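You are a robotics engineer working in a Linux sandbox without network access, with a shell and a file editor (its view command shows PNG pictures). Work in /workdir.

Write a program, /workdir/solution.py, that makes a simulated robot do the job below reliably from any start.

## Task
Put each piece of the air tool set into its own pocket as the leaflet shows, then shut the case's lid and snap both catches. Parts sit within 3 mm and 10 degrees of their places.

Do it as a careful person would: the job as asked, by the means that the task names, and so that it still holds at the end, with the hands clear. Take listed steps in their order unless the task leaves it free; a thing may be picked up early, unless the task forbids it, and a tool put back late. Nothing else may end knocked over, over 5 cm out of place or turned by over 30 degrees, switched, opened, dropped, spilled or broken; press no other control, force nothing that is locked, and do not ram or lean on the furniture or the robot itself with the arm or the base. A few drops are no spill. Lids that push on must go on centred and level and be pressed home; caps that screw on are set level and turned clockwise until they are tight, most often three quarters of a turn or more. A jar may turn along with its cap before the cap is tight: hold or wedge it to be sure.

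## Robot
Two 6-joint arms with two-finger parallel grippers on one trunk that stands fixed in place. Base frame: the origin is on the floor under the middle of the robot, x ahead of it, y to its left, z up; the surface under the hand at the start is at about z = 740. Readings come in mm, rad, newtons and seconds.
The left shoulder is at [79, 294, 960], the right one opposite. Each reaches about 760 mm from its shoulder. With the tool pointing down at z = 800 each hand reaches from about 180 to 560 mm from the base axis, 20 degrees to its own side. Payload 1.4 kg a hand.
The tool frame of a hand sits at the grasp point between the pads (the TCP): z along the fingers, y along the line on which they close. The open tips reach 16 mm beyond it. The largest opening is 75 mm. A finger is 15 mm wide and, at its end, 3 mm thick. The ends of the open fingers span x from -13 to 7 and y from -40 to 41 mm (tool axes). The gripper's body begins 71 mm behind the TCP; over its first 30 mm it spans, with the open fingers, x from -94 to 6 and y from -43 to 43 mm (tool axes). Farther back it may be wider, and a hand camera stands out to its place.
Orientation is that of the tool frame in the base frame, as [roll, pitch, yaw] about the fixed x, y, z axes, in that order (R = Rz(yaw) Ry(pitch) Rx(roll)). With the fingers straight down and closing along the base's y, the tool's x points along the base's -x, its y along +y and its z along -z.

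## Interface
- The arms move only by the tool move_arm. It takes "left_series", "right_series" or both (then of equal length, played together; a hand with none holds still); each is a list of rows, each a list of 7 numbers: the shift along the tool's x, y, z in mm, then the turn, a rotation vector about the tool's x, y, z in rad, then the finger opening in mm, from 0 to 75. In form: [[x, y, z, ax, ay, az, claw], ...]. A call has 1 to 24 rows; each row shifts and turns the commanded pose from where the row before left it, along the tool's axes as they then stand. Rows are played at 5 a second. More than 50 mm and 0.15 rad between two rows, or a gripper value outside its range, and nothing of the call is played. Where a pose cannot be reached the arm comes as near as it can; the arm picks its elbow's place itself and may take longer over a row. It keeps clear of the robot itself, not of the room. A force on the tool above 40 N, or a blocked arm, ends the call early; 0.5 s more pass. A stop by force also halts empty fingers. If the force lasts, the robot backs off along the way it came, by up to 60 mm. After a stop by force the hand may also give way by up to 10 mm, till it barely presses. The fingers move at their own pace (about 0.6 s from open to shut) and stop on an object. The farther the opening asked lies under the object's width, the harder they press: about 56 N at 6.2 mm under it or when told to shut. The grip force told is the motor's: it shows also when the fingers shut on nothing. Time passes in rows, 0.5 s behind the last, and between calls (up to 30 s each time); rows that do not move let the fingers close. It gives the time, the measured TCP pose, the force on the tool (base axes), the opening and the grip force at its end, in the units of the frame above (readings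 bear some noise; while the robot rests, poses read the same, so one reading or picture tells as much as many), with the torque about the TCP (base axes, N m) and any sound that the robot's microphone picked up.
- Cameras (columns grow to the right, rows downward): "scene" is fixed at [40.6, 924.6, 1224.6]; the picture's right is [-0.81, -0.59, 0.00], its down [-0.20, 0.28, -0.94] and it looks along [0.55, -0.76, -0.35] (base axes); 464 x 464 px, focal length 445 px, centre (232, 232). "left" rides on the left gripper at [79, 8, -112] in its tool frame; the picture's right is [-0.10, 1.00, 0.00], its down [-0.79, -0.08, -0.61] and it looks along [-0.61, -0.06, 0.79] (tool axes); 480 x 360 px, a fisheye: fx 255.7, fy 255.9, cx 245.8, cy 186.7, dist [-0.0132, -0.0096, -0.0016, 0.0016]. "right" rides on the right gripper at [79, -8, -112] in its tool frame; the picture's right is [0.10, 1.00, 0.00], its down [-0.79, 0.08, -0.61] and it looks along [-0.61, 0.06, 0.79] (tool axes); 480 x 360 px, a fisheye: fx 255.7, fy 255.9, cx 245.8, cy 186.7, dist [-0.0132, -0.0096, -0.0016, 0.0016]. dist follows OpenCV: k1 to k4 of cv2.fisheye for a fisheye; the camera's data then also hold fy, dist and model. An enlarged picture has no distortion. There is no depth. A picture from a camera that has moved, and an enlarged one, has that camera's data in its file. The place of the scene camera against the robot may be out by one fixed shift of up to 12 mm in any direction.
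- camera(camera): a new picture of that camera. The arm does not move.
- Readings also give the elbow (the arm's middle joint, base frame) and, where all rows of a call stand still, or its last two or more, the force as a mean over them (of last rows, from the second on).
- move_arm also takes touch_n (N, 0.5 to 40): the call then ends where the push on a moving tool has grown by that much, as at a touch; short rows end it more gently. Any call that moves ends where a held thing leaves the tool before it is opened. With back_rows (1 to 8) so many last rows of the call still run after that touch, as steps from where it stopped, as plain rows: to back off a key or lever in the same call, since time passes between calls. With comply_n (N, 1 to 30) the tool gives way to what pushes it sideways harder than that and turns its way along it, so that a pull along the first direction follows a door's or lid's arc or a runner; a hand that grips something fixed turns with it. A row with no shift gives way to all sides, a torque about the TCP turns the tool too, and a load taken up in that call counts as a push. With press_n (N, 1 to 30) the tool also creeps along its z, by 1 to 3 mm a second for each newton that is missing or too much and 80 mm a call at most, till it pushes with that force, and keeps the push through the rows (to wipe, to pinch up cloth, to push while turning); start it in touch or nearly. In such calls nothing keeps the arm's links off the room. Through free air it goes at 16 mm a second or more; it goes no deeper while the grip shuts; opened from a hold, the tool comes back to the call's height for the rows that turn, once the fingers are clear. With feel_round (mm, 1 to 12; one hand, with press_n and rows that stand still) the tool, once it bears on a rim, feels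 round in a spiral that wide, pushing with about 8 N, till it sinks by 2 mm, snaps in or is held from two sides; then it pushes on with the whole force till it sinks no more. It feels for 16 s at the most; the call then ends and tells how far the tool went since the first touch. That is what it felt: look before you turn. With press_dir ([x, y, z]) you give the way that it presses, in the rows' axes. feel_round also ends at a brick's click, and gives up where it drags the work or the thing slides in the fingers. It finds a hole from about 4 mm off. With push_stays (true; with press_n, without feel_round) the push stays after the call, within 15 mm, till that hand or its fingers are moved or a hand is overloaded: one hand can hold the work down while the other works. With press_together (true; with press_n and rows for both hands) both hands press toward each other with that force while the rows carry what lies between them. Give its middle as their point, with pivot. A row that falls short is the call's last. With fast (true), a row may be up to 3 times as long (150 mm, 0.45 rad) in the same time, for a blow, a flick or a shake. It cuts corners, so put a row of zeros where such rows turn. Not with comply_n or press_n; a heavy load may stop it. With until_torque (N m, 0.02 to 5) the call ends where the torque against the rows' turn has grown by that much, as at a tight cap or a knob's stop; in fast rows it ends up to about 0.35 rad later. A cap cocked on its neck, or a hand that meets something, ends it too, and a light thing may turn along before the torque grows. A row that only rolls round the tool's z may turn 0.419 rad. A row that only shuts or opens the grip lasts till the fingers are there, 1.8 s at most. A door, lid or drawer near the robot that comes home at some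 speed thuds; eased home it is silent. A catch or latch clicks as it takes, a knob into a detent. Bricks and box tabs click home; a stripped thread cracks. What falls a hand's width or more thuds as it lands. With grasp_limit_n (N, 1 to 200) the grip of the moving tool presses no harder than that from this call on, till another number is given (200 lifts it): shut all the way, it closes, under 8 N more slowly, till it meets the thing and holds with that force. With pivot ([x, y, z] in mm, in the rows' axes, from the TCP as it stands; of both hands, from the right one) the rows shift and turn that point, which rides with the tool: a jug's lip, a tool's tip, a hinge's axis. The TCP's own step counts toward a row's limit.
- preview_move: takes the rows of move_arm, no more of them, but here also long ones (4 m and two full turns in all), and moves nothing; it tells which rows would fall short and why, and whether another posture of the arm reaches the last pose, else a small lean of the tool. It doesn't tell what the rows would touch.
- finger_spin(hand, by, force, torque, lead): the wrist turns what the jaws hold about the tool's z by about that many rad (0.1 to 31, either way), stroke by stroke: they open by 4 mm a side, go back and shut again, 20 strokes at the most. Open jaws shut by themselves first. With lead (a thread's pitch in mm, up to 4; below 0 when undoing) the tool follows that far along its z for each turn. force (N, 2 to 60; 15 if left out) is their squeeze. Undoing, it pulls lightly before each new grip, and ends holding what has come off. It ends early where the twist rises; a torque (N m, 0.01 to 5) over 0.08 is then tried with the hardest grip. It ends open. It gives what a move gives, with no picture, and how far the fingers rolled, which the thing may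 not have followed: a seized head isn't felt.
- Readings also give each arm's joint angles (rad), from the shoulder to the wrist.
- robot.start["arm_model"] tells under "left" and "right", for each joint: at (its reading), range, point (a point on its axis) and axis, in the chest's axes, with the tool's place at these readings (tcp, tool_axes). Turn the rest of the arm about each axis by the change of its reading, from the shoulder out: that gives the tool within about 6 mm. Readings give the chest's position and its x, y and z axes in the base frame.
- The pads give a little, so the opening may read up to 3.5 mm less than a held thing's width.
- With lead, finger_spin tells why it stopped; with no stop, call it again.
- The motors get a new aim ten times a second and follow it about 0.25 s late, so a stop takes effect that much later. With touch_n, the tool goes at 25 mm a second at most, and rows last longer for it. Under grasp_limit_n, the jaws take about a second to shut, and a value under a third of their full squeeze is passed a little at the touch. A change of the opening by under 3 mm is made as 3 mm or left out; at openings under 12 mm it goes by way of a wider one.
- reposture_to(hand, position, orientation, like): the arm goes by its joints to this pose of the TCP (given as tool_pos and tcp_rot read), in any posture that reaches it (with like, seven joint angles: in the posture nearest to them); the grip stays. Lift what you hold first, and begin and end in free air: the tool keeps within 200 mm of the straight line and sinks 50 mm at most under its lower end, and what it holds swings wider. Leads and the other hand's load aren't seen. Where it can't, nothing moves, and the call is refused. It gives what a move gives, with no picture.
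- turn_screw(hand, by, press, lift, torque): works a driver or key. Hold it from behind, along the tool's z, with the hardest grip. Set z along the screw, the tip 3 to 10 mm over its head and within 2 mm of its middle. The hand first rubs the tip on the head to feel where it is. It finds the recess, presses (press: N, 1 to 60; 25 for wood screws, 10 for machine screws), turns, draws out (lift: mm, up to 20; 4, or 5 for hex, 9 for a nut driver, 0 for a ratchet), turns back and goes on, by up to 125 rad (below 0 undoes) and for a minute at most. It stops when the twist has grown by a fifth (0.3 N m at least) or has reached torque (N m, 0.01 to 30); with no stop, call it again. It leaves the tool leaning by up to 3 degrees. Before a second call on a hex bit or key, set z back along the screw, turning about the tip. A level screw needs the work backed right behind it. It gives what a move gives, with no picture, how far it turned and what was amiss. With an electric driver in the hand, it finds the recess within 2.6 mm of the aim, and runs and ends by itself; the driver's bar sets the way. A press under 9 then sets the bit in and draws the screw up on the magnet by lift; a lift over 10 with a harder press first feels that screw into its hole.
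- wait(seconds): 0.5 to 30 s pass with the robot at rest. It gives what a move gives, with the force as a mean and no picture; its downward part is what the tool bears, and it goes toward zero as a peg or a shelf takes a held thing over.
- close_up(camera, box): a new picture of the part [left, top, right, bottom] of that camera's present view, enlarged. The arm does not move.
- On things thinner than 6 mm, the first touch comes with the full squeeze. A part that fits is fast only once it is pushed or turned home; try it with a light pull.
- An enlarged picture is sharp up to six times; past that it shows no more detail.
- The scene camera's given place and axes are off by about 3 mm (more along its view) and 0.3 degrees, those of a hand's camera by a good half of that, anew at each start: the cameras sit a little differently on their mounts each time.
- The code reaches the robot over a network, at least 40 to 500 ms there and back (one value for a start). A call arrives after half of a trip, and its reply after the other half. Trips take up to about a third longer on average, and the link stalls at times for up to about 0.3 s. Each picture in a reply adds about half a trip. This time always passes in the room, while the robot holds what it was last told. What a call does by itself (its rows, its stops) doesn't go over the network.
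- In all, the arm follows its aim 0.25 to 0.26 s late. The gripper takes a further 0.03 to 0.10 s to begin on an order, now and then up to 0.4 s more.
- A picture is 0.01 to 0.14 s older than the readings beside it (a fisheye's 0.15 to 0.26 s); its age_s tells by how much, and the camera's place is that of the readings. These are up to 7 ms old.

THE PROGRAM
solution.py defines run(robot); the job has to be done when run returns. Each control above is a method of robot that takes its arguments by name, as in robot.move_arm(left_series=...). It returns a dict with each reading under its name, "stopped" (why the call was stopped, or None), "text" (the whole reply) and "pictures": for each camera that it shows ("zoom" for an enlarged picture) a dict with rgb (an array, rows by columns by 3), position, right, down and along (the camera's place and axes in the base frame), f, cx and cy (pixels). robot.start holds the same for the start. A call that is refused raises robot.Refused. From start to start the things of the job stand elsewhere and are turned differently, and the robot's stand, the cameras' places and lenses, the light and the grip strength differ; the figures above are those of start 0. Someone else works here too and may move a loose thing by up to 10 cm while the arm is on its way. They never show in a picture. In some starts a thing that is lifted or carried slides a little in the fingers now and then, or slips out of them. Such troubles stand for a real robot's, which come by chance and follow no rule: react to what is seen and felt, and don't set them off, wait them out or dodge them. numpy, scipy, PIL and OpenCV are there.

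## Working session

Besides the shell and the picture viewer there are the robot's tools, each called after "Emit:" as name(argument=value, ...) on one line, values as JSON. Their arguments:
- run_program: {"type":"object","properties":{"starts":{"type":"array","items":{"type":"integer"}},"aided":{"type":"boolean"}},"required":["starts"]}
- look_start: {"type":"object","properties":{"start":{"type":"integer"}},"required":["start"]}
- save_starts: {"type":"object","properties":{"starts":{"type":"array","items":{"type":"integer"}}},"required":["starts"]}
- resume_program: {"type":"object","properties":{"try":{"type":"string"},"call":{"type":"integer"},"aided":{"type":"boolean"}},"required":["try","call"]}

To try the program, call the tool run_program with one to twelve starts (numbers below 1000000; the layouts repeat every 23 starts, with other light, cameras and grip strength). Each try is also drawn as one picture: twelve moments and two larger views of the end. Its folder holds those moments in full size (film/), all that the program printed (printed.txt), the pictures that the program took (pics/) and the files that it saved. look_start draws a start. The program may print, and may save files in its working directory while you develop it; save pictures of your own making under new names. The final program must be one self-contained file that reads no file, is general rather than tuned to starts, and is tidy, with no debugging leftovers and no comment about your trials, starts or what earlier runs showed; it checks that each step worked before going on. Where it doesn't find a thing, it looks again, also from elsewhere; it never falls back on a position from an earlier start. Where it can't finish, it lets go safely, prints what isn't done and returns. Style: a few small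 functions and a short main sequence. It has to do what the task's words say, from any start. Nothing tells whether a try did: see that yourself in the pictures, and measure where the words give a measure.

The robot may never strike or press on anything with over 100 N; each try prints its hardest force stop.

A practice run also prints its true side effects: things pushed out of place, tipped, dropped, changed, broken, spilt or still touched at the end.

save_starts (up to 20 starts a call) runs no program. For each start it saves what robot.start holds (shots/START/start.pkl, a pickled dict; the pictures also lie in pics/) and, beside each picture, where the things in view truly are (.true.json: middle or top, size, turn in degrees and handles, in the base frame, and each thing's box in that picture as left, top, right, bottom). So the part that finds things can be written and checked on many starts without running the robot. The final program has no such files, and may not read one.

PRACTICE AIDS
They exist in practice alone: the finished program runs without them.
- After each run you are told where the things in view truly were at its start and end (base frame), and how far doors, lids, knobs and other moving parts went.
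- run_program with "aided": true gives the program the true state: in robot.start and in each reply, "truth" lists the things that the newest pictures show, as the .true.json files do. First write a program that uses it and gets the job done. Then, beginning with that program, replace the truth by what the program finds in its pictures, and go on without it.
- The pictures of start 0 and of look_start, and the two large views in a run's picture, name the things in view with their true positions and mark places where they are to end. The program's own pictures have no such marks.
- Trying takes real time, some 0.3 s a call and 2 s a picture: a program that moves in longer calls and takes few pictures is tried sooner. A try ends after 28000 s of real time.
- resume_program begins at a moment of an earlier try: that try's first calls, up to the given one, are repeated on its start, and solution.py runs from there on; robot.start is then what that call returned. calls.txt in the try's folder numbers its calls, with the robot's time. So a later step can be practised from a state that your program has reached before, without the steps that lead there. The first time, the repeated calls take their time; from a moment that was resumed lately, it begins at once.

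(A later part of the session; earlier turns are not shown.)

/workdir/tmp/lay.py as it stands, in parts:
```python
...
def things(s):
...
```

View /workdir/tmp/a.png

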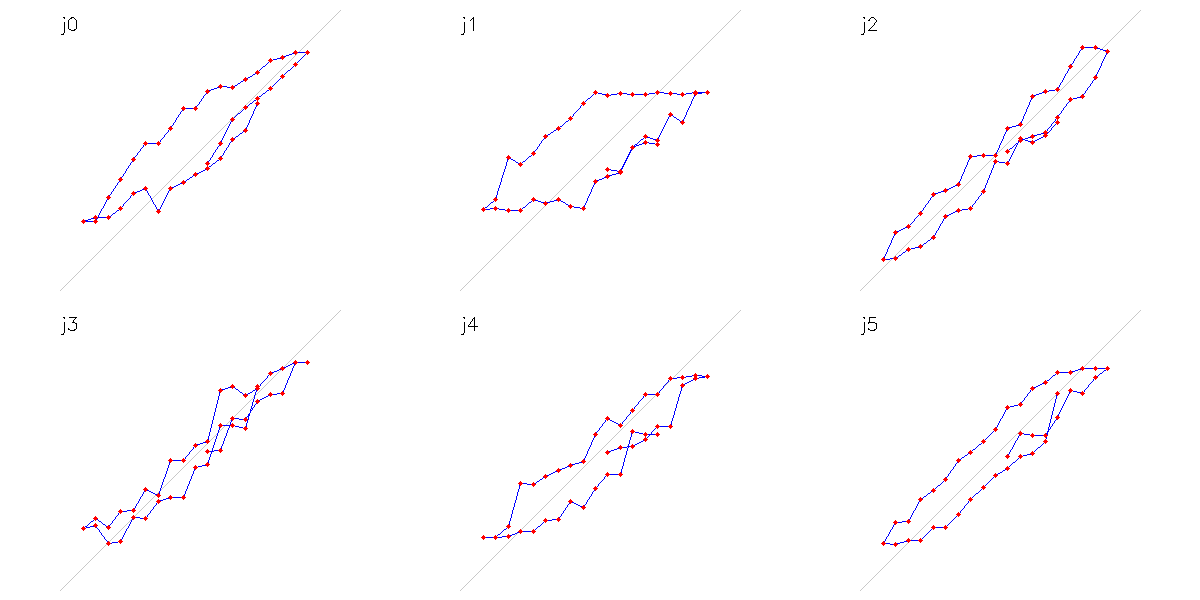

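```bash
cd /workdir && ls && cat dev/lib.py && cat dev/casefit.py
```

```text
dev
pics
runs
shots
solution.py
start0
tmp
import numpy as np, pickle, cv2
from scipy.spatial.transform import Rotation as Rot
DOWN=np.diag([-1.,1,-1])
def pose(p,R=np.eye(3)):
    T=np.eye(4); T[:3,:3]=R; T[:3,3]=p; return T
def rv(v): return Rot.from_rotvec(v).as_matrix()
def hand(p,yaw=0,pitch=0,roll=0):
    return pose(p,rv([0,0,np.radians(yaw)])@DOWN@rv([0,np.radians(pitch),0])@rv([np.radians(roll),0,0]))
def read(r,s): return pose(r[s+'_tool_pos'],Rot.from_euler('xyz',r[s+'_tcp_rot']).as_matrix())
def diff(A,B):
    return np.r_[B[:3,3]-A[:3,3],np.degrees(Rot.from_matrix(B[:3,:3]@A[:3,:3].T).as_rotvec())]
def campose(p): return pose(p['position'],Rot.from_matrix(np.c_[p['right'],p['down'],p['along']]).as_matrix())
def project(p,X,T=None):
    T=campose(p) if T is None else T
    c=(np.asarray(X,float)-T[:3,3])@T[:3,:3]
    if 'dist' in p:
        r=np.hypot(c[...,0],c[...,1])+1e-9; th=np.arctan2(r,c[...,2]); k=p['dist']
        d=th*(1+k[0]*th**2+k[1]*th**4+k[2]*th**6+k[3]*th**8)
        return np.stack([p['cx']+p['f']*d*c[...,0]/r,p['cy']+p['fy']*d*c[...,1]/r],-1)
    return np.stack([p['cx']+p['f']*c[...,0]/c[...,2],p['cy']+p['f']*c[...,1]/c[...,2]],-1)
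def ray(p,uv,T=None):
    T=campose(p) if T is None else T
    uv=np.asarray(uv,float)
    x=(uv[...,0]-p['cx'])/p['f']; y=(uv[...,1]-p['cy'])/p.get('fy',p['f'])
    if 'dist' in p:
        d=np.hypot(x,y)+1e-9; th=d.copy(); k=p['dist']
        for _ in range(8): th=d/(1+k[0]*th**2+k[1]*th**4+k[2]*th**6+k[3]*th**8)
        c=np.stack([np.sin(th)*x/d,np.sin(th)*y/d,np.cos(th)],-1)
    else:
        c=np.stack([x,y,np.ones_like(x)],-1); c/=np.linalg.norm(c,axis=-1,keepdims=True)
    return c@T[:3,:3].T
def onplane(p,uv,z,T=None):
    T=campose(p) if T is None else T
    d=ray(p,uv,T); return T[:3,3]+d*((z-T[2,3])/d[...,2])[...,None]
class Bot:
    def __init__(s,robot):
        s.r=robot; s.last=robot.start; s.log=[]
        s.cmd={h:read(robot.start,h) for h in('left','right')}; s.gap={'left':75,'right':75}
        s.fish=dict(robot.start['pictures'])
    def goto(s,h,T,gap=None,step=30,turn=.12,still=0,**kw):
        if gap is not None: s.gap[h]=gap
        A=s.cmd[h]; w=Rot.from_matrix(A[:3,:3].T@T[:3,:3]).as_rotvec(); d=T[:3,3]-A[:3,3]
        n=int(max(1,np.ceil(np.linalg.norm(d)/step),np.ceil(np.linalg.norm(w)/turn)))
        rows=[[*((A[:3,:3]@rv(w*i/n)).T@d/n),*(w/n),s.gap[h]] for i in range(n)]+[[0]*6+[s.gap[h]]]*still
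        for i in range(0,len(rows),24):
            s.last=s.r.move_arm(**{h+'_series':[[float(v) for v in r] for r in rows[i:i+24]]},**kw)
            if s.last['stopped']: print('STOP',s.last['stopped']); break
        s.cmd[h]=T.copy()
        s.log.append(dict(kind='move',h=h,cmd=T.copy(),r=s.last))
        return s.last
    def shot(s,cam,X=None,tag='',box=None,pad=0):
        if X is not None:
            p=s.fish[cam]
            T=None if cam=='scene' else read(s.last,cam)@np.linalg.inv(read(s.r.start,cam))@campose(p)
            uv=project(p,X,T); H,W=p['rgb'].shape[:2]
            box=[max(0,uv[:,0].min()-pad),max(0,uv[:,1].min()-pad),min(W,uv[:,0].max()+pad),min(H,uv[:,1].max()+pad)]
        if box is None: r=s.r.camera(camera=cam); p=r['pictures'][cam]
        else: r=s.r.close_up(camera=cam,box=[int(b) for b in box]); p=r['pictures']['zoom']
        s.log.append(dict(kind='pic',h=cam,tag=tag,p=p,r=s.last,box=box,truth=r.get('truth'),cmd=s.cmd.get(cam)))
        return p
    def save(s):
        pickle.dump(dict(start=s.r.start,log=s.log),open('log.pkl','wb'))
def corners(c,size):
    return np.array([[c[0]+a*size[0]/2,c[1]+b*size[1]/2,c[2]+d*size[2]/2] for a in(-1,1) for b in(-1,1) for d in(-1,1)])
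class Arm:
    def __init__(s,start,h):
        m=start['arm_model'][h]; k=[0,1,3,4,5,6]; s.h=h
        s.at=np.array(m['at'])[k]; s.range=np.array(m['range'])[k]
        s.point=np.array(m['point'])[k]+start['chest position']; s.axis=np.array(m['axis'])[k]
        s.axis/=np.linalg.norm(s.axis,axis=1,keepdims=True)
        s.T0=pose(np.array(m['tcp'])+start['chest position'],Rot.from_matrix(np.array(m['tool_axes']).T).as_matrix())
    def frames(s,q):
        T=np.eye(4); out=[]
        for a,p,d in zip(s.axis,s.point,q-s.at):
            R=rv(a*d); T=T@pose(p-R@p,R); out.append(T)
        return out
    def fk(s,q): return s.frames(q)[-1]@s.T0
    def jac(s,q):
        F=s.frames(q); T=F[-1]@s.T0; J=np.zeros((6,6))
        for i,f in enumerate(F):
            a=f[:3,:3]@s.axis[i]; p=f[:3,:3]@s.point[i]+f[:3,3]
            J[:3,i]=np.cross(a,T[:3,3]-p); J[3:,i]=a
        return T,J
    def ik(s,G,q=None,margin=.08):
        q=s.at.copy() if q is None else q.copy(); W=np.r_[1,1,1,200,200,200]
        for _ in range(60):
            T,J=s.jac(q); e=diff(T,G); e[3:]=np.radians(e[3:]); e*=W; J=J*W[:,None]
            if np.linalg.norm(e)<.05: return q
            d=np.linalg.solve(J.T@J+25*np.eye(6),J.T@e); d*=min(1,.4/abs(d).max())
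            q=np.clip(q+d,s.range[:,0]+margin,s.range[:,1]-margin)
        return None
def joints(r,h): return np.array(r[h+'_joint angles'])[[0,1,3,4,5,6]]

SIDE={'left':1,'right':-1}
LIM=np.array([[-2.583,3.019],[-1.536,2.059],[.035,3.054],[-1.536,1.536],[.035,3.107],[-2.059,2.059]])
def ik(h,T):
    sg=SIDE[h]; R=T[:3,:3]; W=T[:3,3]+R@[-44,0,-166.3]-[60,300*sg,960]
    az=np.arctan2(W[1],W[0]); a,b,c=Rot.from_matrix(rv([0,0,-az])@R@DOWN).as_euler('YXZ')
    x=np.hypot(W[0],W[1])-20+74*np.sin(a); z=W[2]+74*np.cos(a); L1,L2=264,252.24
    k=(x*x+z*z-L1**2-L2**2)/(2*L1*L2)
    if abs(k)>1: return None
    e=np.arccos(k); q2=np.arctan2(x,z)-np.arctan2(L2*np.sin(e),L1+L2*k); q4=e+np.arctan2(60,245)
    q=np.array([-sg*az,q2,q4,a+np.pi-q2-q4,np.pi/2+sg*b,sg*c])
    return q
def ok(h,T,m=.08):
    q=ik(h,T); return q is not None and (q>LIM[:,0]+m).all() and (q<LIM[:,1]-m).all()
def fk(h,q):
    sg=SIDE[h]; Y=np.array([0,1.,0])
    T=pose([60,300*sg,960],rv([0,0,-sg*q[0]]))@pose([20,0,0],rv(Y*q[1]))@pose([0,0,264],rv(Y*(q[2]-np.pi/2)))@pose([245,0,60],rv(Y*(q[3]-np.pi/2)))
    return T@pose([0,0,-74],rv([sg*(q[4]-np.pi/2),0,0])@rv([0,0,sg*q[5]])@DOWN)@pose([44,0,166.3])
import sys; sys.path.insert(0,'/workdir/dev')
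from lib import *
from scipy.optimize import least_squares
from scipy.ndimage import map_coordinates, gaussian_filter
def samples(polys,step=2.):
    P=[];N=[];I=[]
    for k,poly in enumerate(polys):
        poly=np.array(poly,float); nx=np.roll(poly,-1,0)
        sg=np.sign(np.sum(poly[:,0]*nx[:,1]-poly[:,1]*nx[:,0]))*(-1 if k==0 else 1)
        for a,b in zip(poly,nx):
            L=np.linalg.norm(b-a); n=max(1,int(L/step)); t=(b-a)/L
            for u in (np.arange(n)+.5)/n: P.append([*(a+(b-a)*u),0]); N.append([sg*t[1],-sg*t[0],0]); I.append(k)
    return np.array(P),np.array(N),np.array(I)   # normal points to the white side
def fit(p,T,P,N,spans=(25,15,8,4,2,2)):
    w=gaussian_filter(p['rgb'][...,1].astype(float),.7); H,W=w.shape
    white=np.percentile(p['rgb'].min(2),96)
    for sp in spans:
        uv=project(p,P,T); t=project(p,P+np.cross(N,[0,0,1])*.5,T)-uv; n=np.c_[-t[:,1],t[:,0]]
        n*=np.sign(((project(p,P+N*.5,T)-uv)*n).sum(1))[:,None]/np.linalg.norm(n,axis=1,keepdims=True)
        s=np.arange(-sp-1.5,sp+1.6,.5); Q=uv[:,None]+s[None,:,None]*n[:,None]-.5
        v=map_coordinates(w,[Q[...,1],Q[...,0]],order=1,mode='nearest')
        g=(v[:,4:]-v[:,:-4]); k=np.argmax(g[:,1:-1]*(1-.3*abs(s[3:-3])/sp),1)+1; i=np.arange(len(P))
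        a,b,c=g[i,k-1],g[i,k],g[i,k+1]; off=s[k+2]+.5*np.clip(.5*(a-c)/np.minimum(a-2*b+c,-1e-6),-1,1)
        good=(b>.15*white)&(v[i,np.minimum(k+5,len(s)-1)]>.7*white)&(uv>3).all(1)&(uv<[W-3,H-3]).all(1)&(((P-T[:3,3])@T[:3,2])>10)
        tgt=uv+off[:,None]*n
        if good.sum()<30: return T,0,9,None
        f=lambda x:((project(p,P[good],T@pose(x[:3],rv(x[3:]/200)))-tgt[good])*n[good]).sum(1)
        r=least_squares(f,np.zeros(6),loss='cauchy',f_scale=max(.3,sp/5)); T=T@pose(r.x[:3],rv(r.x[3:]/200))
    return T,(abs(r.fun)<.7).sum()/len(P),np.median(abs(r.fun)),(good,tgt)
def coarse(p,T,polys):
    """shift and turn in the plane by template matching"""
    xs=np.arange(-160,160,2.); ys=np.arange(-210,210,2.)
    G=np.stack(np.broadcast_arrays(xs[:,None],ys[None],0),-1)
    uv=(project(p,G,T)-.5).astype(np.float32); uv[((G-T[:3,3])@T[:3,2])<10]=-9
    w=p['rgb'].min(2).astype(np.float32); white=np.percentile(w,96)
    o=cv2.remap(np.where(w>.78*white,1,-1).astype(np.float32),uv[...,0],uv[...,1],cv2.INTER_LINEAR)
    best=(-1e9,)
    for a in np.radians(np.arange(-8,9,2)):
      for sc in(.9,.95,1,1.05,1.1):
        t=np.full((110,160),-.5,np.float32)
        for k,q in enumerate(polys):
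            q=np.array(q)@rv([0,0,a])[:2,:2].T*sc; cv2.fillPoly(t,[np.round(q[:,::-1]/2+[80,55]).astype(np.int32)],-1 if k else 1)
        r=cv2.matchTemplate(o,t,cv2.TM_CCORR); i,j=np.unravel_index(r.argmax(),r.shape)
        if r[i,j]>best[0]: best=(r[i,j],a,sc,xs[i+55],ys[j+80])
    _,a,sc,x,y=best; T=np.linalg.inv(pose([x,y,0],rv([0,0,a])))@T; T[:3,3]/=sc
    return T
def ring(x,y,r,n=20,a0=0,a1=360):
    a=np.radians(np.linspace(a0,a1,n,endpoint=(a1-a0)<360)); return [(x+r*np.cos(t),y+r*np.sin(t)) for t in a]
POLYS=[[(81.8,138),(81.8,-138),(-81.7,-138),(-81.7,138)],
[(68.6,108.9),(68.6,63.2),(64.6,63.2),(64.6,.4),(49,.4),(49,63.2),(45,63.2),(45,68.7),(5.6,80.3),(-8.6,104.1),(-8.6,127.2),(53.7,113.5)],
[(35.4,66.2),(35.4,16.3),(16.6,16.3),(16.6,31.8),(1.2,31.8),(1.2,50.7),(16.6,50.7),(16.6,66.2)],
[(-8.3,53.8),(-8.3,19.3),(-27.2,19.3),(-27.2,34.9),(-42.6,34.9),(-42.6,53.8)],
[(-20.2,123.1),(-20.2,73.3),(-39.1,73.3),(-39.1,123.1)],
[(-51.4,128.1),(-51.4,17.3),(-71.7,17.3),(-71.7,128.1)],
ring(45.9,-37.8,26.2,23,-164.6,164.6)+[(-.7,-30.8),(-.7,-44.7)],ring(45.8,-101.8,25.25,24),
ring(-43.6,-1.8,8.05,16),ring(-24.6,-32.8,8.05,16),ring(-62.5,-32.8,8.05,16),
ring(-11.7,-71.8,12.75,6),ring(-58.5,-71.9,12.75,6),ring(-11.7,-111.9,12.65),ring(-58.5,-111.9,12.65)]
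```

```bash
cd /workdir && cat dev/calib.py && cat tmp/show.py && cat tmp/truth.py && cat tmp/lay.py
```

```text
import sys; sys.path.insert(0,'/workdir/dev')
from casefit import *
def grav(q):
    a2=q[1]; a4=q[1]+q[2]-np.pi/2; a5=a4+q[3]-np.pi/2
    t5=-np.sin(a5)*.13*1.2; t4=t5+(.245*np.cos(a4)+.06*np.sin(a4))*1.9; t2=t4+.264*np.sin(a2)*3.2
    return np.array([0,t2,t4,t5,np.sin(q[4]-np.pi/2)*.08,0])*.98
G0=np.array([0,.7,.5,6,-4,0]); B0=np.array([-.155,-.05,0,-.03,-.05,-.05])
def tool(h,x,e):
    qr=ik(h,read(e['r'],h)); lag=ik(h,e['cmd'])-qr
    return fk(h,qr+np.radians(x[:6]+(G0+x[18:24])*grav(qr)+(B0+x[24:30])*np.tanh(lag/.002)))
def calibrate(run,c):
    d=pickle.load(open(f'/workdir/runs/{run}/log.pkl','rb')); P,N,I=samples(POLYS); X={}
    for h in('left','right'):
        E=[e for e in d['log'] if e['kind']=='pic' and e['h']==h and e['tag']=='case']
        mount=np.linalg.inv(read(d['start'],h))@campose(d['start']['pictures'][h])
        for e in E:
            T0=pose(-np.array(c))@campose(e['p']); T,e['fr'],med,_=fit(e['p'],coarse(e['p'],T0,POLYS),P,N,(10,6,4,2,2)); e['cam']=pose(c)@T
        E=[e for e in E if e['fr']>.55]
        def res(x):
            out=[diff(pose(x[12:15])@tool(h,x,e)@mount@pose(x[6:9],rv(np.radians(x[9:12])))@np.linalg.inv(mount),e['cam']@np.linalg.inv(mount))*[2,2,2,8,8,8] for e in E]
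            return np.r_[np.ravel(out),x/np.r_[[2]*6,1.7,1.7,3,.2,.2,.2,.6,.6,.6,1,1,1,[.5]*6,[.03]*6]]
        s=least_squares(res,np.zeros(30)); x=s.x; print(h,len(E),x[:15].round(2),np.std(s.fun[:-30]).round(2))
        for e in d['log']:
            if e['kind']=='pic' and e['h']==h:
                e['tool']=pose(x[12:15])@tool(h,x,e); e['C']=e['tool']@mount@pose(x[6:9],rv(np.radians(x[9:12])))
            elif e['kind']=='pic' and e['h']=='scene':
                e['C']=campose(e['p'])
        X[h]=x
    d['X']=X
    pickle.dump(d,open(f'/workdir/runs/{run}/cal.pkl','wb')); return d
def plane_view(e,F,ur,vr,res=4,C=None,grid=10):
    """picture resampled on the plane of frame F's x (right) and y (up)"""
    u=np.arange(*ur,1/res); v=np.arange(vr[1],vr[0],-1/res)
    G=u[None,:,None]*F[:3,0]+v[:,None,None]*F[:3,1]+F[:3,3]
    uv=(project(e['p'],G,e['C'] if C is None else C)-.5).astype(np.float32); o=cv2.remap(e['p']['rgb'],uv[...,0],uv[...,1],cv2.INTER_CUBIC); g=o.copy()
    for a in range(int(np.ceil(ur[0]/grid))*grid,ur[1],grid):
        x=int(round((a-ur[0])*res)); cv2.line(g,(x,0),(x,9999),(0,255,0) if a else (255,0,0),1)
    for a in range(int(np.ceil(vr[0]/grid))*grid,vr[1],grid):
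        y=int(round((vr[1]-a)*res)); cv2.line(g,(0,y),(9999,y),(0,255,0) if a else (255,0,0),1)
    o=cv2.addWeighted(o,.7,g,.3,0); st=grid*max(1,int(np.ceil(32/(grid*res))))
    for a in range(int(np.ceil(ur[0]/st))*st,ur[1],st): cv2.putText(o,str(a),(int((a-ur[0])*res)-8,o.shape[0]-3),0,.35,(255,255,0),1)
    for a in range(int(np.ceil(vr[0]/st))*st,vr[1],st): cv2.putText(o,str(a),(1,int((vr[1]-a)*res)+4),0,.35,(255,255,0),1)
    return o
if __name__=='__main__': calibrate(sys.argv[1],[float(v) for v in sys.argv[2:5]])
import sys,pickle,numpy as np,cv2
def montage(ims,n,sc=1,out='tmp/a.png',labels=None):
    H=max(i.shape[0] for i in ims); W=max(i.shape[1] for i in ims); rows=(len(ims)+n-1)//n
    M=np.zeros((rows*H,n*W,3),np.uint8)
    for k,i in enumerate(ims):
        i=np.ascontiguousarray(i[...,::-1])
        if labels is not None: cv2.putText(i,str(labels[k]),(3,int(14/min(sc,1))),0,0.5/min(sc,1),(0,255,255),1 if sc>.7 else 2)
        M[k//n*H:k//n*H+i.shape[0],k%n*W:k%n*W+i.shape[1]]=i
    if sc!=1: M=cv2.resize(M,None,fx=sc,fy=sc,interpolation=cv2.INTER_AREA if sc<1 else cv2.INTER_CUBIC)
    cv2.imwrite(out,M); print(M.shape)
if __name__=='__main__':
    d=pickle.load(open(f'runs/{sys.argv[1]}/log.pkl','rb'))
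    E=[(i,e) for i,e in enumerate(d['log']) if e['kind']=='pic' and any(t in e['tag'] for t in sys.argv[4:])]
    montage([e['p']['rgb'] for i,e in E],int(sys.argv[2]),float(sys.argv[3]),labels=[f"{i} {e['tag']}" for i,e in E])
import json,sys,glob
for s in sys.argv[1:]:
    th={}
    for f in glob.glob(f'shots/{s}/pics/*.true.json'):
        for t in json.load(open(f))['things']:
            th[(t['name'],tuple(t['centre']))]=t
    print('start',s,len(th))
    for k in sorted(th):
        t=th[k]; print('   ',t['name'],t['centre'],t.get('size'),t.get('yaw'),t.get('tilt'),t.get('foot_top_z'),{a:b for a,b in t.items() if a not in ('name','centre','size','yaw','tilt','foot_top_z','box')} or '')
import json,sys,glob,numpy as np,cv2,pickle
def things(s):
    th={}
    for f in glob.glob(f'shots/{s}/pics/*.true.json'):
        for t in json.load(open(f))['things']:
            th[(t['name'],tuple(t['centre']))]=t
    th=list(th.values())
    if not any(t['name']=='air tool case' for t in th):
        c=([t for t in th if 'catch' in t['name']]+[dict(name='left',centre=[0,0,0],axis=None)])[0]
        th.append(dict(name='air tool case',centre=[c['centre'][0]+106,c['centre'][1]+(-85 if 'left' in c['name'] else 85),752],size=[284,193,24],yaw=-90,foot_top_z=[0,0],ax=c['axis']))
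    return th
if __name__=='__main__':
    ims=[]
    for s in list(range(24)):
        im=np.full((700,1400,3),255,np.uint8)
        P=lambda x,y:(int(700-y),int(850-x))
        th=things(s)
        for t in th:
            if 'size' not in t: 
                cv2.circle(im,P(*t['centre'][:2]),10,(0,0,0),-1); continue
            c=np.array(t['centre'][:2]); a=np.radians(t['yaw']); R=np.array([[np.cos(a),-np.sin(a)],[np.sin(a),np.cos(a)]])
            pts=[P(*(c+R@(np.array(k)*t['size'][:2])/2)) for k in((1,1),(1,-1),(-1,-1),(-1,1))]
            cv2.polylines(im,[np.array(pts)],True,(0,0,255),3)
            cv2.putText(im,t['name'][:5],P(c[0]+15,c[1]),0,1.3,(0,0,0),3)
        case=[t for t in th if t['name']=='air tool case'][0]
        d=pickle.load(open(f'shots/{s}/start.pkl','rb'))
        print(s,len(th),case['centre'],case['yaw'],case.get('ax'),d['pictures']['scene']['position'],d['pictures']['scene']['f'],d['pictures']['left']['f'])
        for y in(300,-300): cv2.circle(im,P(60+100,y),10,(255,0,0),-1)
        cv2.putText(im,str(s),(20,60),0,2,(255,0,0),3); cv2.rectangle(im,(0,0),(1399,699),(0,0,0),2)
        ims.append(cv2.resize(im,None,fx=.25,fy=.25,interpolation=cv2.INTER_AREA))
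    cv2.imwrite('tmp/a.png',np.vstack([np.hstack(ims[i:i+4]) for i in range(0,24,4)]))
```

View /workdir/start0/pics/000_scene.png

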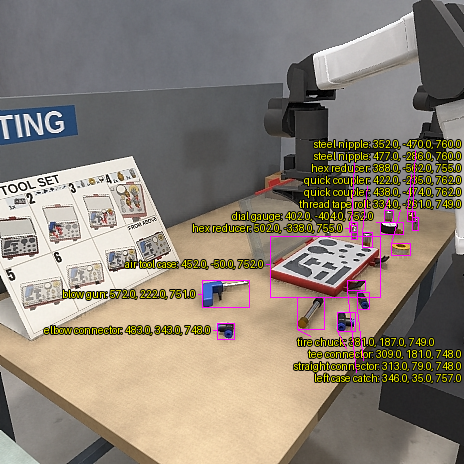

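```bash
cd /workdir && python3 tmp/lay.py | cut -c1-150 && cat shots/0/pics/000_scene.true.json | head -c 2500
```

```text
0 16 [452.0, -50.0, 752.0] -90.0 None [  40.6  924.6 1224.6] 444.7 255.7
1 16 [502.0, 50.0, 752.0] -90.0 None [ 396.8 1169.7 1135.6] 385.2 255.7
2 16 [452.0, 50.0, 752.0] -90.0 None [ 114.9 1101.7 1085.3] 417.1 255.7
3 16 [452.0, 0.0, 752.0] -90.0 None [ 351.9  986.7 1133.2] 441.3 255.7
4 16 [501.0, -50.0, 752.0] -90.0 None [ 190.8 1269.7 1271.4] 637.4 255.7
5 16 [452.0, 0.0, 752.0] -90.0 None [ 265.5 1434.9 1191.3] 599.5 255.7
6 16 [402.0, 50.0, 752.0] -90.0 None [  85.3  996.7 1132.7] 472.9 255.7
7 16 [402.0, 50.0, 752.0] -90.0 None [ -85.  1313.5 1162.1] 518.0 255.7
8 17 [452.0, 50.0, 752] -90 [0.0, -1.0, 0.0] [   6.8 1382.3 1177.9] 637.4 255.7
9 16 [502.0, 0.0, 752.0] -90.0 None [ 161.3  980.5 1121.4] 379.1 255.7
10 16 [451.0, -50.0, 752.0] -90.0 None [ 297.2  945.7 1130.8] 385.6 255.7
11 16 [452.0, 100.0, 752.0] -90.0 None [ 322.6 1551.7 1250. ] 604.5 255.7
12 16 [451.0, -50.0, 752.0] -90.0 None [  65.3 1157.  1246.7] 595.2 255.7
13 15 [106, -85, 752] -90 None [ 383.1 1342.  1241. ] 637.4 255.7
14 16 [452.0, 50.0, 752.0] -90.0 None [-138.2  920.1 1094.8] 393.5 255.7
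15 16 [452.0, 50.0, 752.0] -90.0 None [  50.9 1385.6 1154.7] 600.3 255.7
16 17 [402.0, -50.0, 752] -90 [0.0, -1.0, 0.0] [ 316.1  940.8 1215.4] 406.7 255.7
17 16 [402.0, 0.0, 752.0] -90.0 None [ -34.6 1627.2 1448.8] 637.4 255.7
18 17 [502.0, -50.0, 752] -90 [0.0, -1.0, 0.0] [ 120.4 1322.1 1125.3] 584.8 255.7
19 16 [552.0, 0.0, 752] -90 [0.0, -1.0, 0.0] [ -39.4 1274.9 1162.8] 527.0 255.7
20 17 [452.0, -50.0, 752] -90 [0.0, -1.0, 0.0] [ 206.3 1199.2 1251.9] 637.4 255.7
21 16 [501.0, -100.0, 752.0] -90.0 None [ 125.5 1232.6 1189.7] 563.1 255.7
22 17 [502.0, 100.0, 752] -90 [0.0, -1.0, 0.0] [ -51.6 1318.3 1148.6] 588.9 255.7
23 17 [452.0, -50.0, 752] -90 [0.0, -1.0, 0.0] [ 119.9  959.7 1206.2] 384.6 255.7
{"time_s": 0.0, "things": [{"name": "blow gun", "centre": [572.0, 222.0, 751.0], "size": [125.0, 76.0, 22.0], "yaw": -126.0, "tilt": 0, "foot_top_z": [740.0, 762.0], "box": [202, 280, 249, 307]}, {"name": "dial gauge", "centre": [402.0, -404.0, 752.0], "size": [50.0, 71.0, 24.0], "yaw": -106.0, "tilt": 0, "foot_top_z": [740.0, 764.0], "box": [380, 222, 403, 234]}, {"name": "thread tape roll", "centre": [334.0, -261.0, 749.0], "size": [48.0, 48.0, 18.0], "yaw": 45.0, "tilt": 0, "foot_top_z": [740.0, 758.0], "box": [391, 243, 410, 255]}, {"name": "tire chuck", "centre": [381.0, 187.0, 749.0], "size": [109.0, 18.0, 18.0], "yaw": -83.0, "tilt": 9, "foot_top_z": [739.0, 760.0], "box": [297, 297, 324, 329]}, {"name": "quick coupler", "centre": [438.0, -474.0, 762.0], "size": [25.0, 25.0, 44.0], "yaw": -139.0, "tilt": 0, "foot_top_z": [740.0, 784.0], "box": [384, 210, 393, 222]}, {"name": "hex reducer", "centre": [502.0, -338.0, 755.0], "size": [21.0, 24.0, 30.0], "yaw": -112.0, "tilt": 0, "foot_top_z": [740.0, 770.0], "box": [349, 222, 357, 232]}, {"name": "quick coupler", "centre":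 [422.0, -235.0, 762.0], "size": [25.0, 25.0, 44.0], "yaw": 79.0, "tilt": 0, "foot_top_z": [740.0, 784.0], "box": [362, 232, 372, 247]}, {"name": "hex reducer", "centre": [388.0, -562.0, 755.0], "size": [21.0, 24.0, 30.0], "yaw": -29.0, "tilt": 0, "foot_top_z": [740.0, 770.0], "box": [407, 211, 415, 221]}, {"name": "steel nipple", "centre": [533.0, -224.0, 760.0], "size": [16.0, 19.0, 41.0], "yaw": 174.0, "tilt": 0, "foot_top_z": [740.0, 781.0]}, {"name": "steel nipple", "centre": [477.0, -286.0, 760.0], "size": [16.0, 19.0, 41.0], "yaw": 15.0, "tilt": 0, "foot_top_z": [740.0, 781.0], "box": [351, 225, 357, 239]}, {"name": "steel nipple", "centre": [352.0, -470.0, 760.0], "size": [16.0, 19.0, 41.0], "yaw": -169.0, "tilt": 0, "foot_top_z": [740.0, 781.0], "box": [412, 217, 418, 230]}, {"name": "tee connector", "centre": [309.0, 181.0, 748.0], "size": [48.0, 33.0, 17.0], "yaw": -68.0, "tilt": 0, "foot_top_z": [740.0, 757.0], "box": [337, 312, 355, 331]}, {"name": "elbow connector", "centre": [483.0, 343.0, 748.0], "size": [32.0, 32.0, 17.0], "yaw": 121.0, "tilt": 0, "foot_top_z": [740.0, 757.0], "box": [217, 323, 234, 339]}, {"name": "straight connector", "centre": [313.0, 79.0, 748.0], "size": [48.0, 17.0, 17.0], "yaw": 123.0, "tilt": 0, "foot_top_z": [740.0, 757.0], "box": [357, 292, 369, 309]}, {"name": "left case catch", "centre": [346.0, 35.0, 757.0], "handles": [[335.0, 35.0, 763.
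```

View /workdir/tmp/a.png

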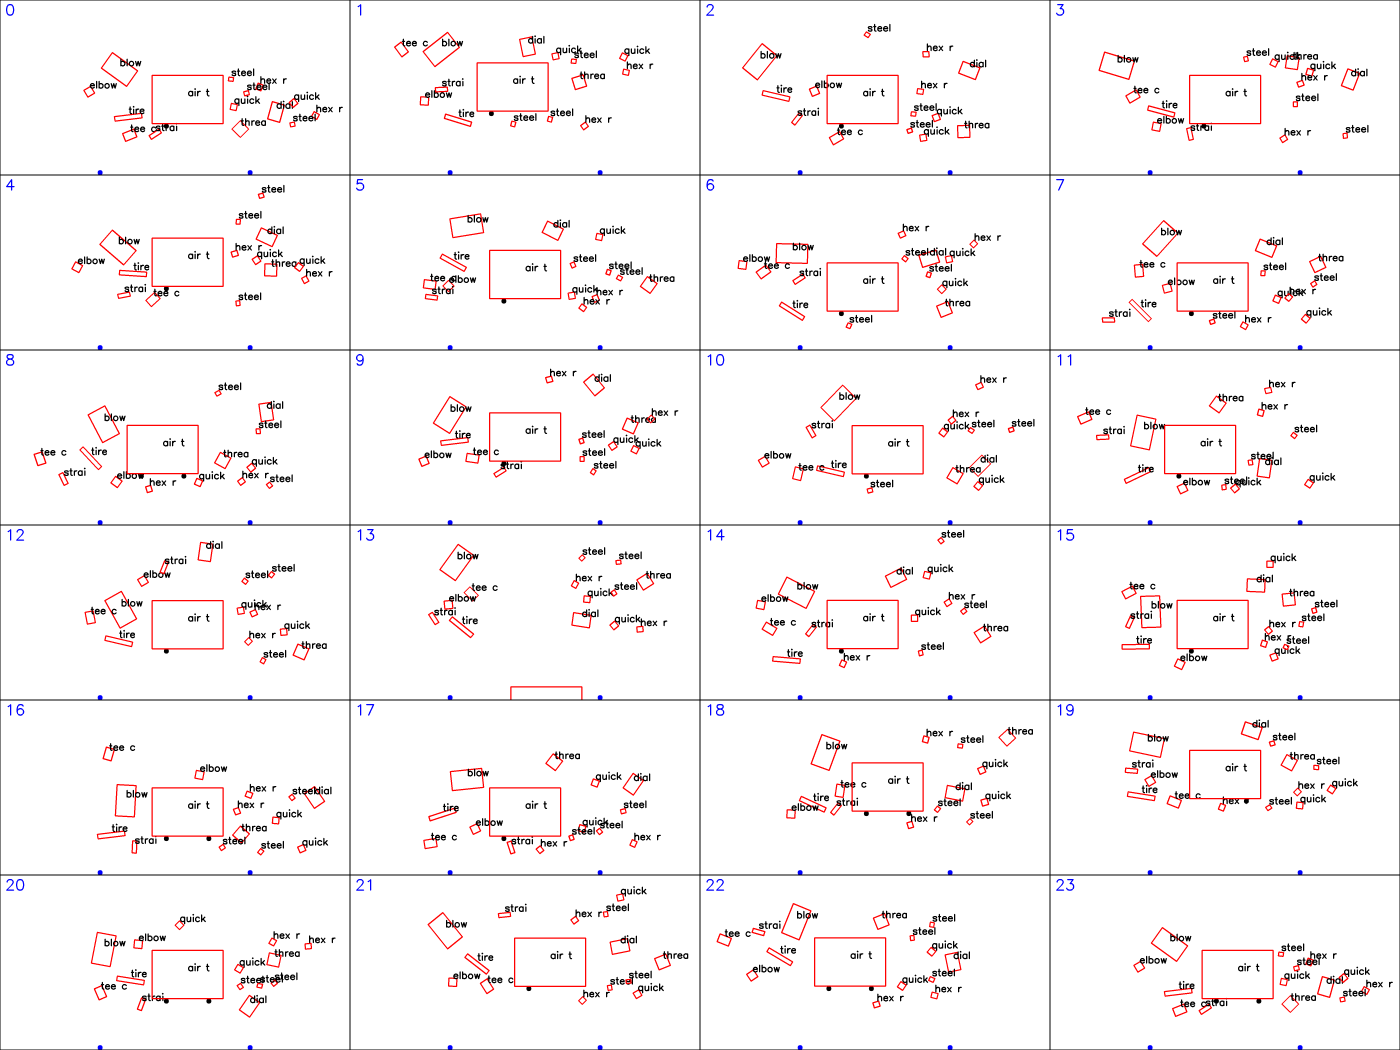

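```bash
cd /workdir && cat > tmp/lay2.py <<'E'
import sys; sys.path.insert(0,'tmp')
from lay import *
for s in range(23):
    th=things(s); case=[t for t in th if t['name']=='air tool case'][0]; c=case['centre']
    print(s,c[:2],' '.join(f"{t['name'].split()[0][:3] if t['name'].split()[0] not in('steel','quick','hex','dial','thread','blow') else t['name'].split()[1][:3]}({t['centre'][0]:.0f},{t['centre'][1]:.0f}"+(f",{t['yaw']:.0f})" if t['name'].split()[0] not in('steel','quick','hex','thread') else ')') for t in sorted(th,key=lambda t:t['name']) if 'case' not in t['name'] and 'yaw' in t))
E
python3 tmp/lay2.py
```

```text
0 [452.0, -50.0] gun(572,222,-126) gau(402,-404,-106) elb(483,343,121) red(502,-338) red(388,-562) cou(438,-474) cou(422,-235) nip(533,-224) nip(477,-286) nip(352,-470) str(313,79,123) tee(309,181,-68) tap(334,-261) tir(381,187,-83)
1 [502.0, 50.0] gun(652,335,128) gau(663,-10,-78) elb(446,402,-1) red(561,-404) red(346,-238) cou(625,-122) cou(622,-395) nip(605,-195) nip(354,47) nip(373,-100) str(492,334,-88) tee(652,494,-143) tap(521,-217) tir(369,268,-107)
2 [452.0, 50.0] gun(603,461,141) gau(568,-377,159) elb(485,242,23) red(484,-181) red(633,-204) cou(380,-245) cou(299,-193) nip(711,31) nip(394,-154) nip(327,-139) str(374,312,-39) tee(297,154,-61) tap(324,-355) tir(466,396,-103)
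3 [452.0, 0.0] gun(587,433,73) gau(532,-502,69) elb(343,274,-101) red(295,-235) red(515,-302) cou(561,-339) cou(598,-196) nip(614,-84) nip(307,-481) nip(433,-281) str(314,140,-168) tee(464,368,-61) tap(599,-269) tir(404,255,-105)
4 [501.0, -50.0] gun(560,228,49) gau(601,-367,155) elb(481,391,-119) red(535,-239) red(431,-521) cou(482,-496) cou(509,-326) nip(767,-345) nip(337,-252) nip(663,-253) str(369,204,-79) tee(352,88,-48) tap(470,-383) tir(456,168,-94)
5 [452.0, 0.0] gun(647,233,99) gau(627,-111,-26) elb(406,306,134) red(356,-283) red(319,-231) cou(602,-297) cou(367,-187) nip(461,-334) nip(490,-192) nip(438,-378) str(361,374,82) tee(412,381,-97) tap(410,-495) tir(499,287,-119)
6 [402.0, 50.0] gun(536,332,-91) gau(515,-217,17) elb(490,530,-7) red(612,-108) red(574,-395) cou(393,-267) cou(513,-296) nip(247,104) nip(451,-215) nip(515,-120) str(433,304,123) tee(462,446,-54) tap(312,-278) tir(305,332,-122)
7 [402.0, 50.0] gun(596,259,-42) gau(557,-164,158) elb(397,231,105) red(360,-255) red(247,-77) cou(353,-208) cou(275,-323) nip(457,-152) nip(263,51) nip(414,-355) str(270,466,91) tee(467,344,5) tap(492,-371) tir(308,339,-135)
8 [452.0, 50.0] gun(553,285,-152) gau(602,-365,98) elb(322,234,53) red(294,104) red(324,-266) cou(320,-94) cou(379,-305) nip(677,-172) nip(309,-378) nip(525,-333) str(334,446,26) tee(415,540,18) tap(408,-191) tir(417,337,-137)
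9 [502.0, 0.0] gun(590,301,148) gau(710,-276,-50) elb(405,404,-158) red(574,-504) red(732,-97) cou(466,-351) cou(451,-440) nip(363,-273) nip(486,-226) nip(414,-228) str(361,100,122) tee(417,210,82) tap(546,-421) tir(484,282,-83)
10 [451.0, -50.0] gun(638,146,136) gau(387,-420,45) elb(403,445,-150) red(706,-418) red(569,-308) cou(520,-273) cou(306,-413) nip(531,-545) nip(288,20) nip(528,-385) str(524,256,29) tee(355,308,-14) tap(347,-320) tir(365,178,-103)
11 [452.0, 100.0] gun(520,327,168) gau(377,-158,82) elb(296,170,25) red(688,-173) red(599,-143) cou(315,-336) cou(296,-40) nip(508,-276) nip(400,-102) nip(301,4) str(501,489,93) tee(578,561,114) tap(632,29) tir(348,350,-64)
12 [451.0, -50.0] gun(511,217,-151) gau(742,-122,82) elb(626,128,31) red(497,-315) red(384,-294) cou(422,-435) cou(507,-263) nip(307,-352) nip(651,-386) nip(625,-280) str(681,43,-22) tee(480,339,11) tap(342,-504) tir(385,225,-103)
13 [106, -85] gun(700,273,144) gau(469,-226,-9) elb(531,306,-85) red(612,-200) red(433,-460) cou(448,-357) cou(553,-248) nip(578,-356) nip(718,-228) nip(701,-374) str(476,365,33) tee(574,215,45) tap(623,-481) tir(441,254,-129)
14 [452.0, 50.0] gun(579,314,63) gau(639,-84,-153) elb(530,457,-12) red(295,128) red(539,-292) cou(477,-158) cou(649,-208) nip(787,-264) nip(505,-355) nip(338,-183) str(428,256,-38) tee(435,422,59) tap(412,-430) tir(310,354,-95)
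15 [452.0, 50.0] gun(503,297,2) gau(608,-124,177) elb(293,181,-115) red(428,-174) red(375,-156) cou(693,-180) cou(322,-196) nip(453,-305) nip(362,-244) nip(508,-357) str(462,380,155) tee(580,384,-62) tap(552,-255) tir(363,357,-89)
16 [402.0, -50.0] gun(447,197,-3) gau(460,-558,124) elb(550,-98,-101) red(405,-248) red(471,-296) cou(368,-403) cou(255,-507) nip(260,-189) nip(243,-343) nip(460,-468) str(262,162,177) tee(634,265,165) tap(312,-264) tir(310,255,-83)
17 [402.0, 0.0] gun(532,232,96) gau(513,-433,55) elb(334,199,26) red(251,-60) red(276,-434) cou(518,-281) cou(336,-228) nip(324,-298) nip(299,-186) nip(405,-393) str(260,56,18) tee(276,378,-81) tap(601,-117) tir(392,330,-72)
18 [502.0, -50.0] gun(640,198,160) gau(477,-320,169) elb(394,336,-91) red(350,-141) red(692,-203) cou(569,-427) cou(441,-439) nip(413,-250) nip(363,-379) nip(666,-341) str(414,156,141) tee(487,140,-8) tap(699,-529) tir(433,249,-115)
19 [552.0, 0.0] gun(671,312,-102) gau(727,-107,-19) elb(526,299,-150) red(421,12) red(482,-290) cou(428,-299) cou(492,-426) nip(419,-175) nip(676,-189) nip(580,-365) str(567,374,86) tee(442,203,-112) tap(599,-257) tir(465,335,-99)
20 [452.0, -50.0] gun(552,285,-11) gau(325,-298,-125) elb(573,147,176) red(565,-533) red(582,-391) cou(649,-18) cou(475,-256) nip(417,-397) nip(404,-261) nip(407,-339) str(333,134,-20) tee(379,298,24) tap(510,-396) tir(428,178,-99)
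21 [501.0, -100.0] gun(627,319,39) gau(564,-380,11) elb(421,289,-1) red(348,-230) red(669,-199) cou(760,-381) cou(373,-450) nip(399,-339) nip(424,-414) nip(693,-323) str(690,82,96) tee(405,152,33) tap(502,-550) tir(494,192,-128)
22 [502.0, 100.0] gun(663,315,158) gau(501,-312,102) elb(448,491,33) red(332,-6) red(368,-238) cou(406,-107) cou(543,-226) nip(432,-227) nip(598,-149) nip(651,-228) str(622,466,75) tee(590,603,69) tap(664,-25) tir(523,381,-121)
```

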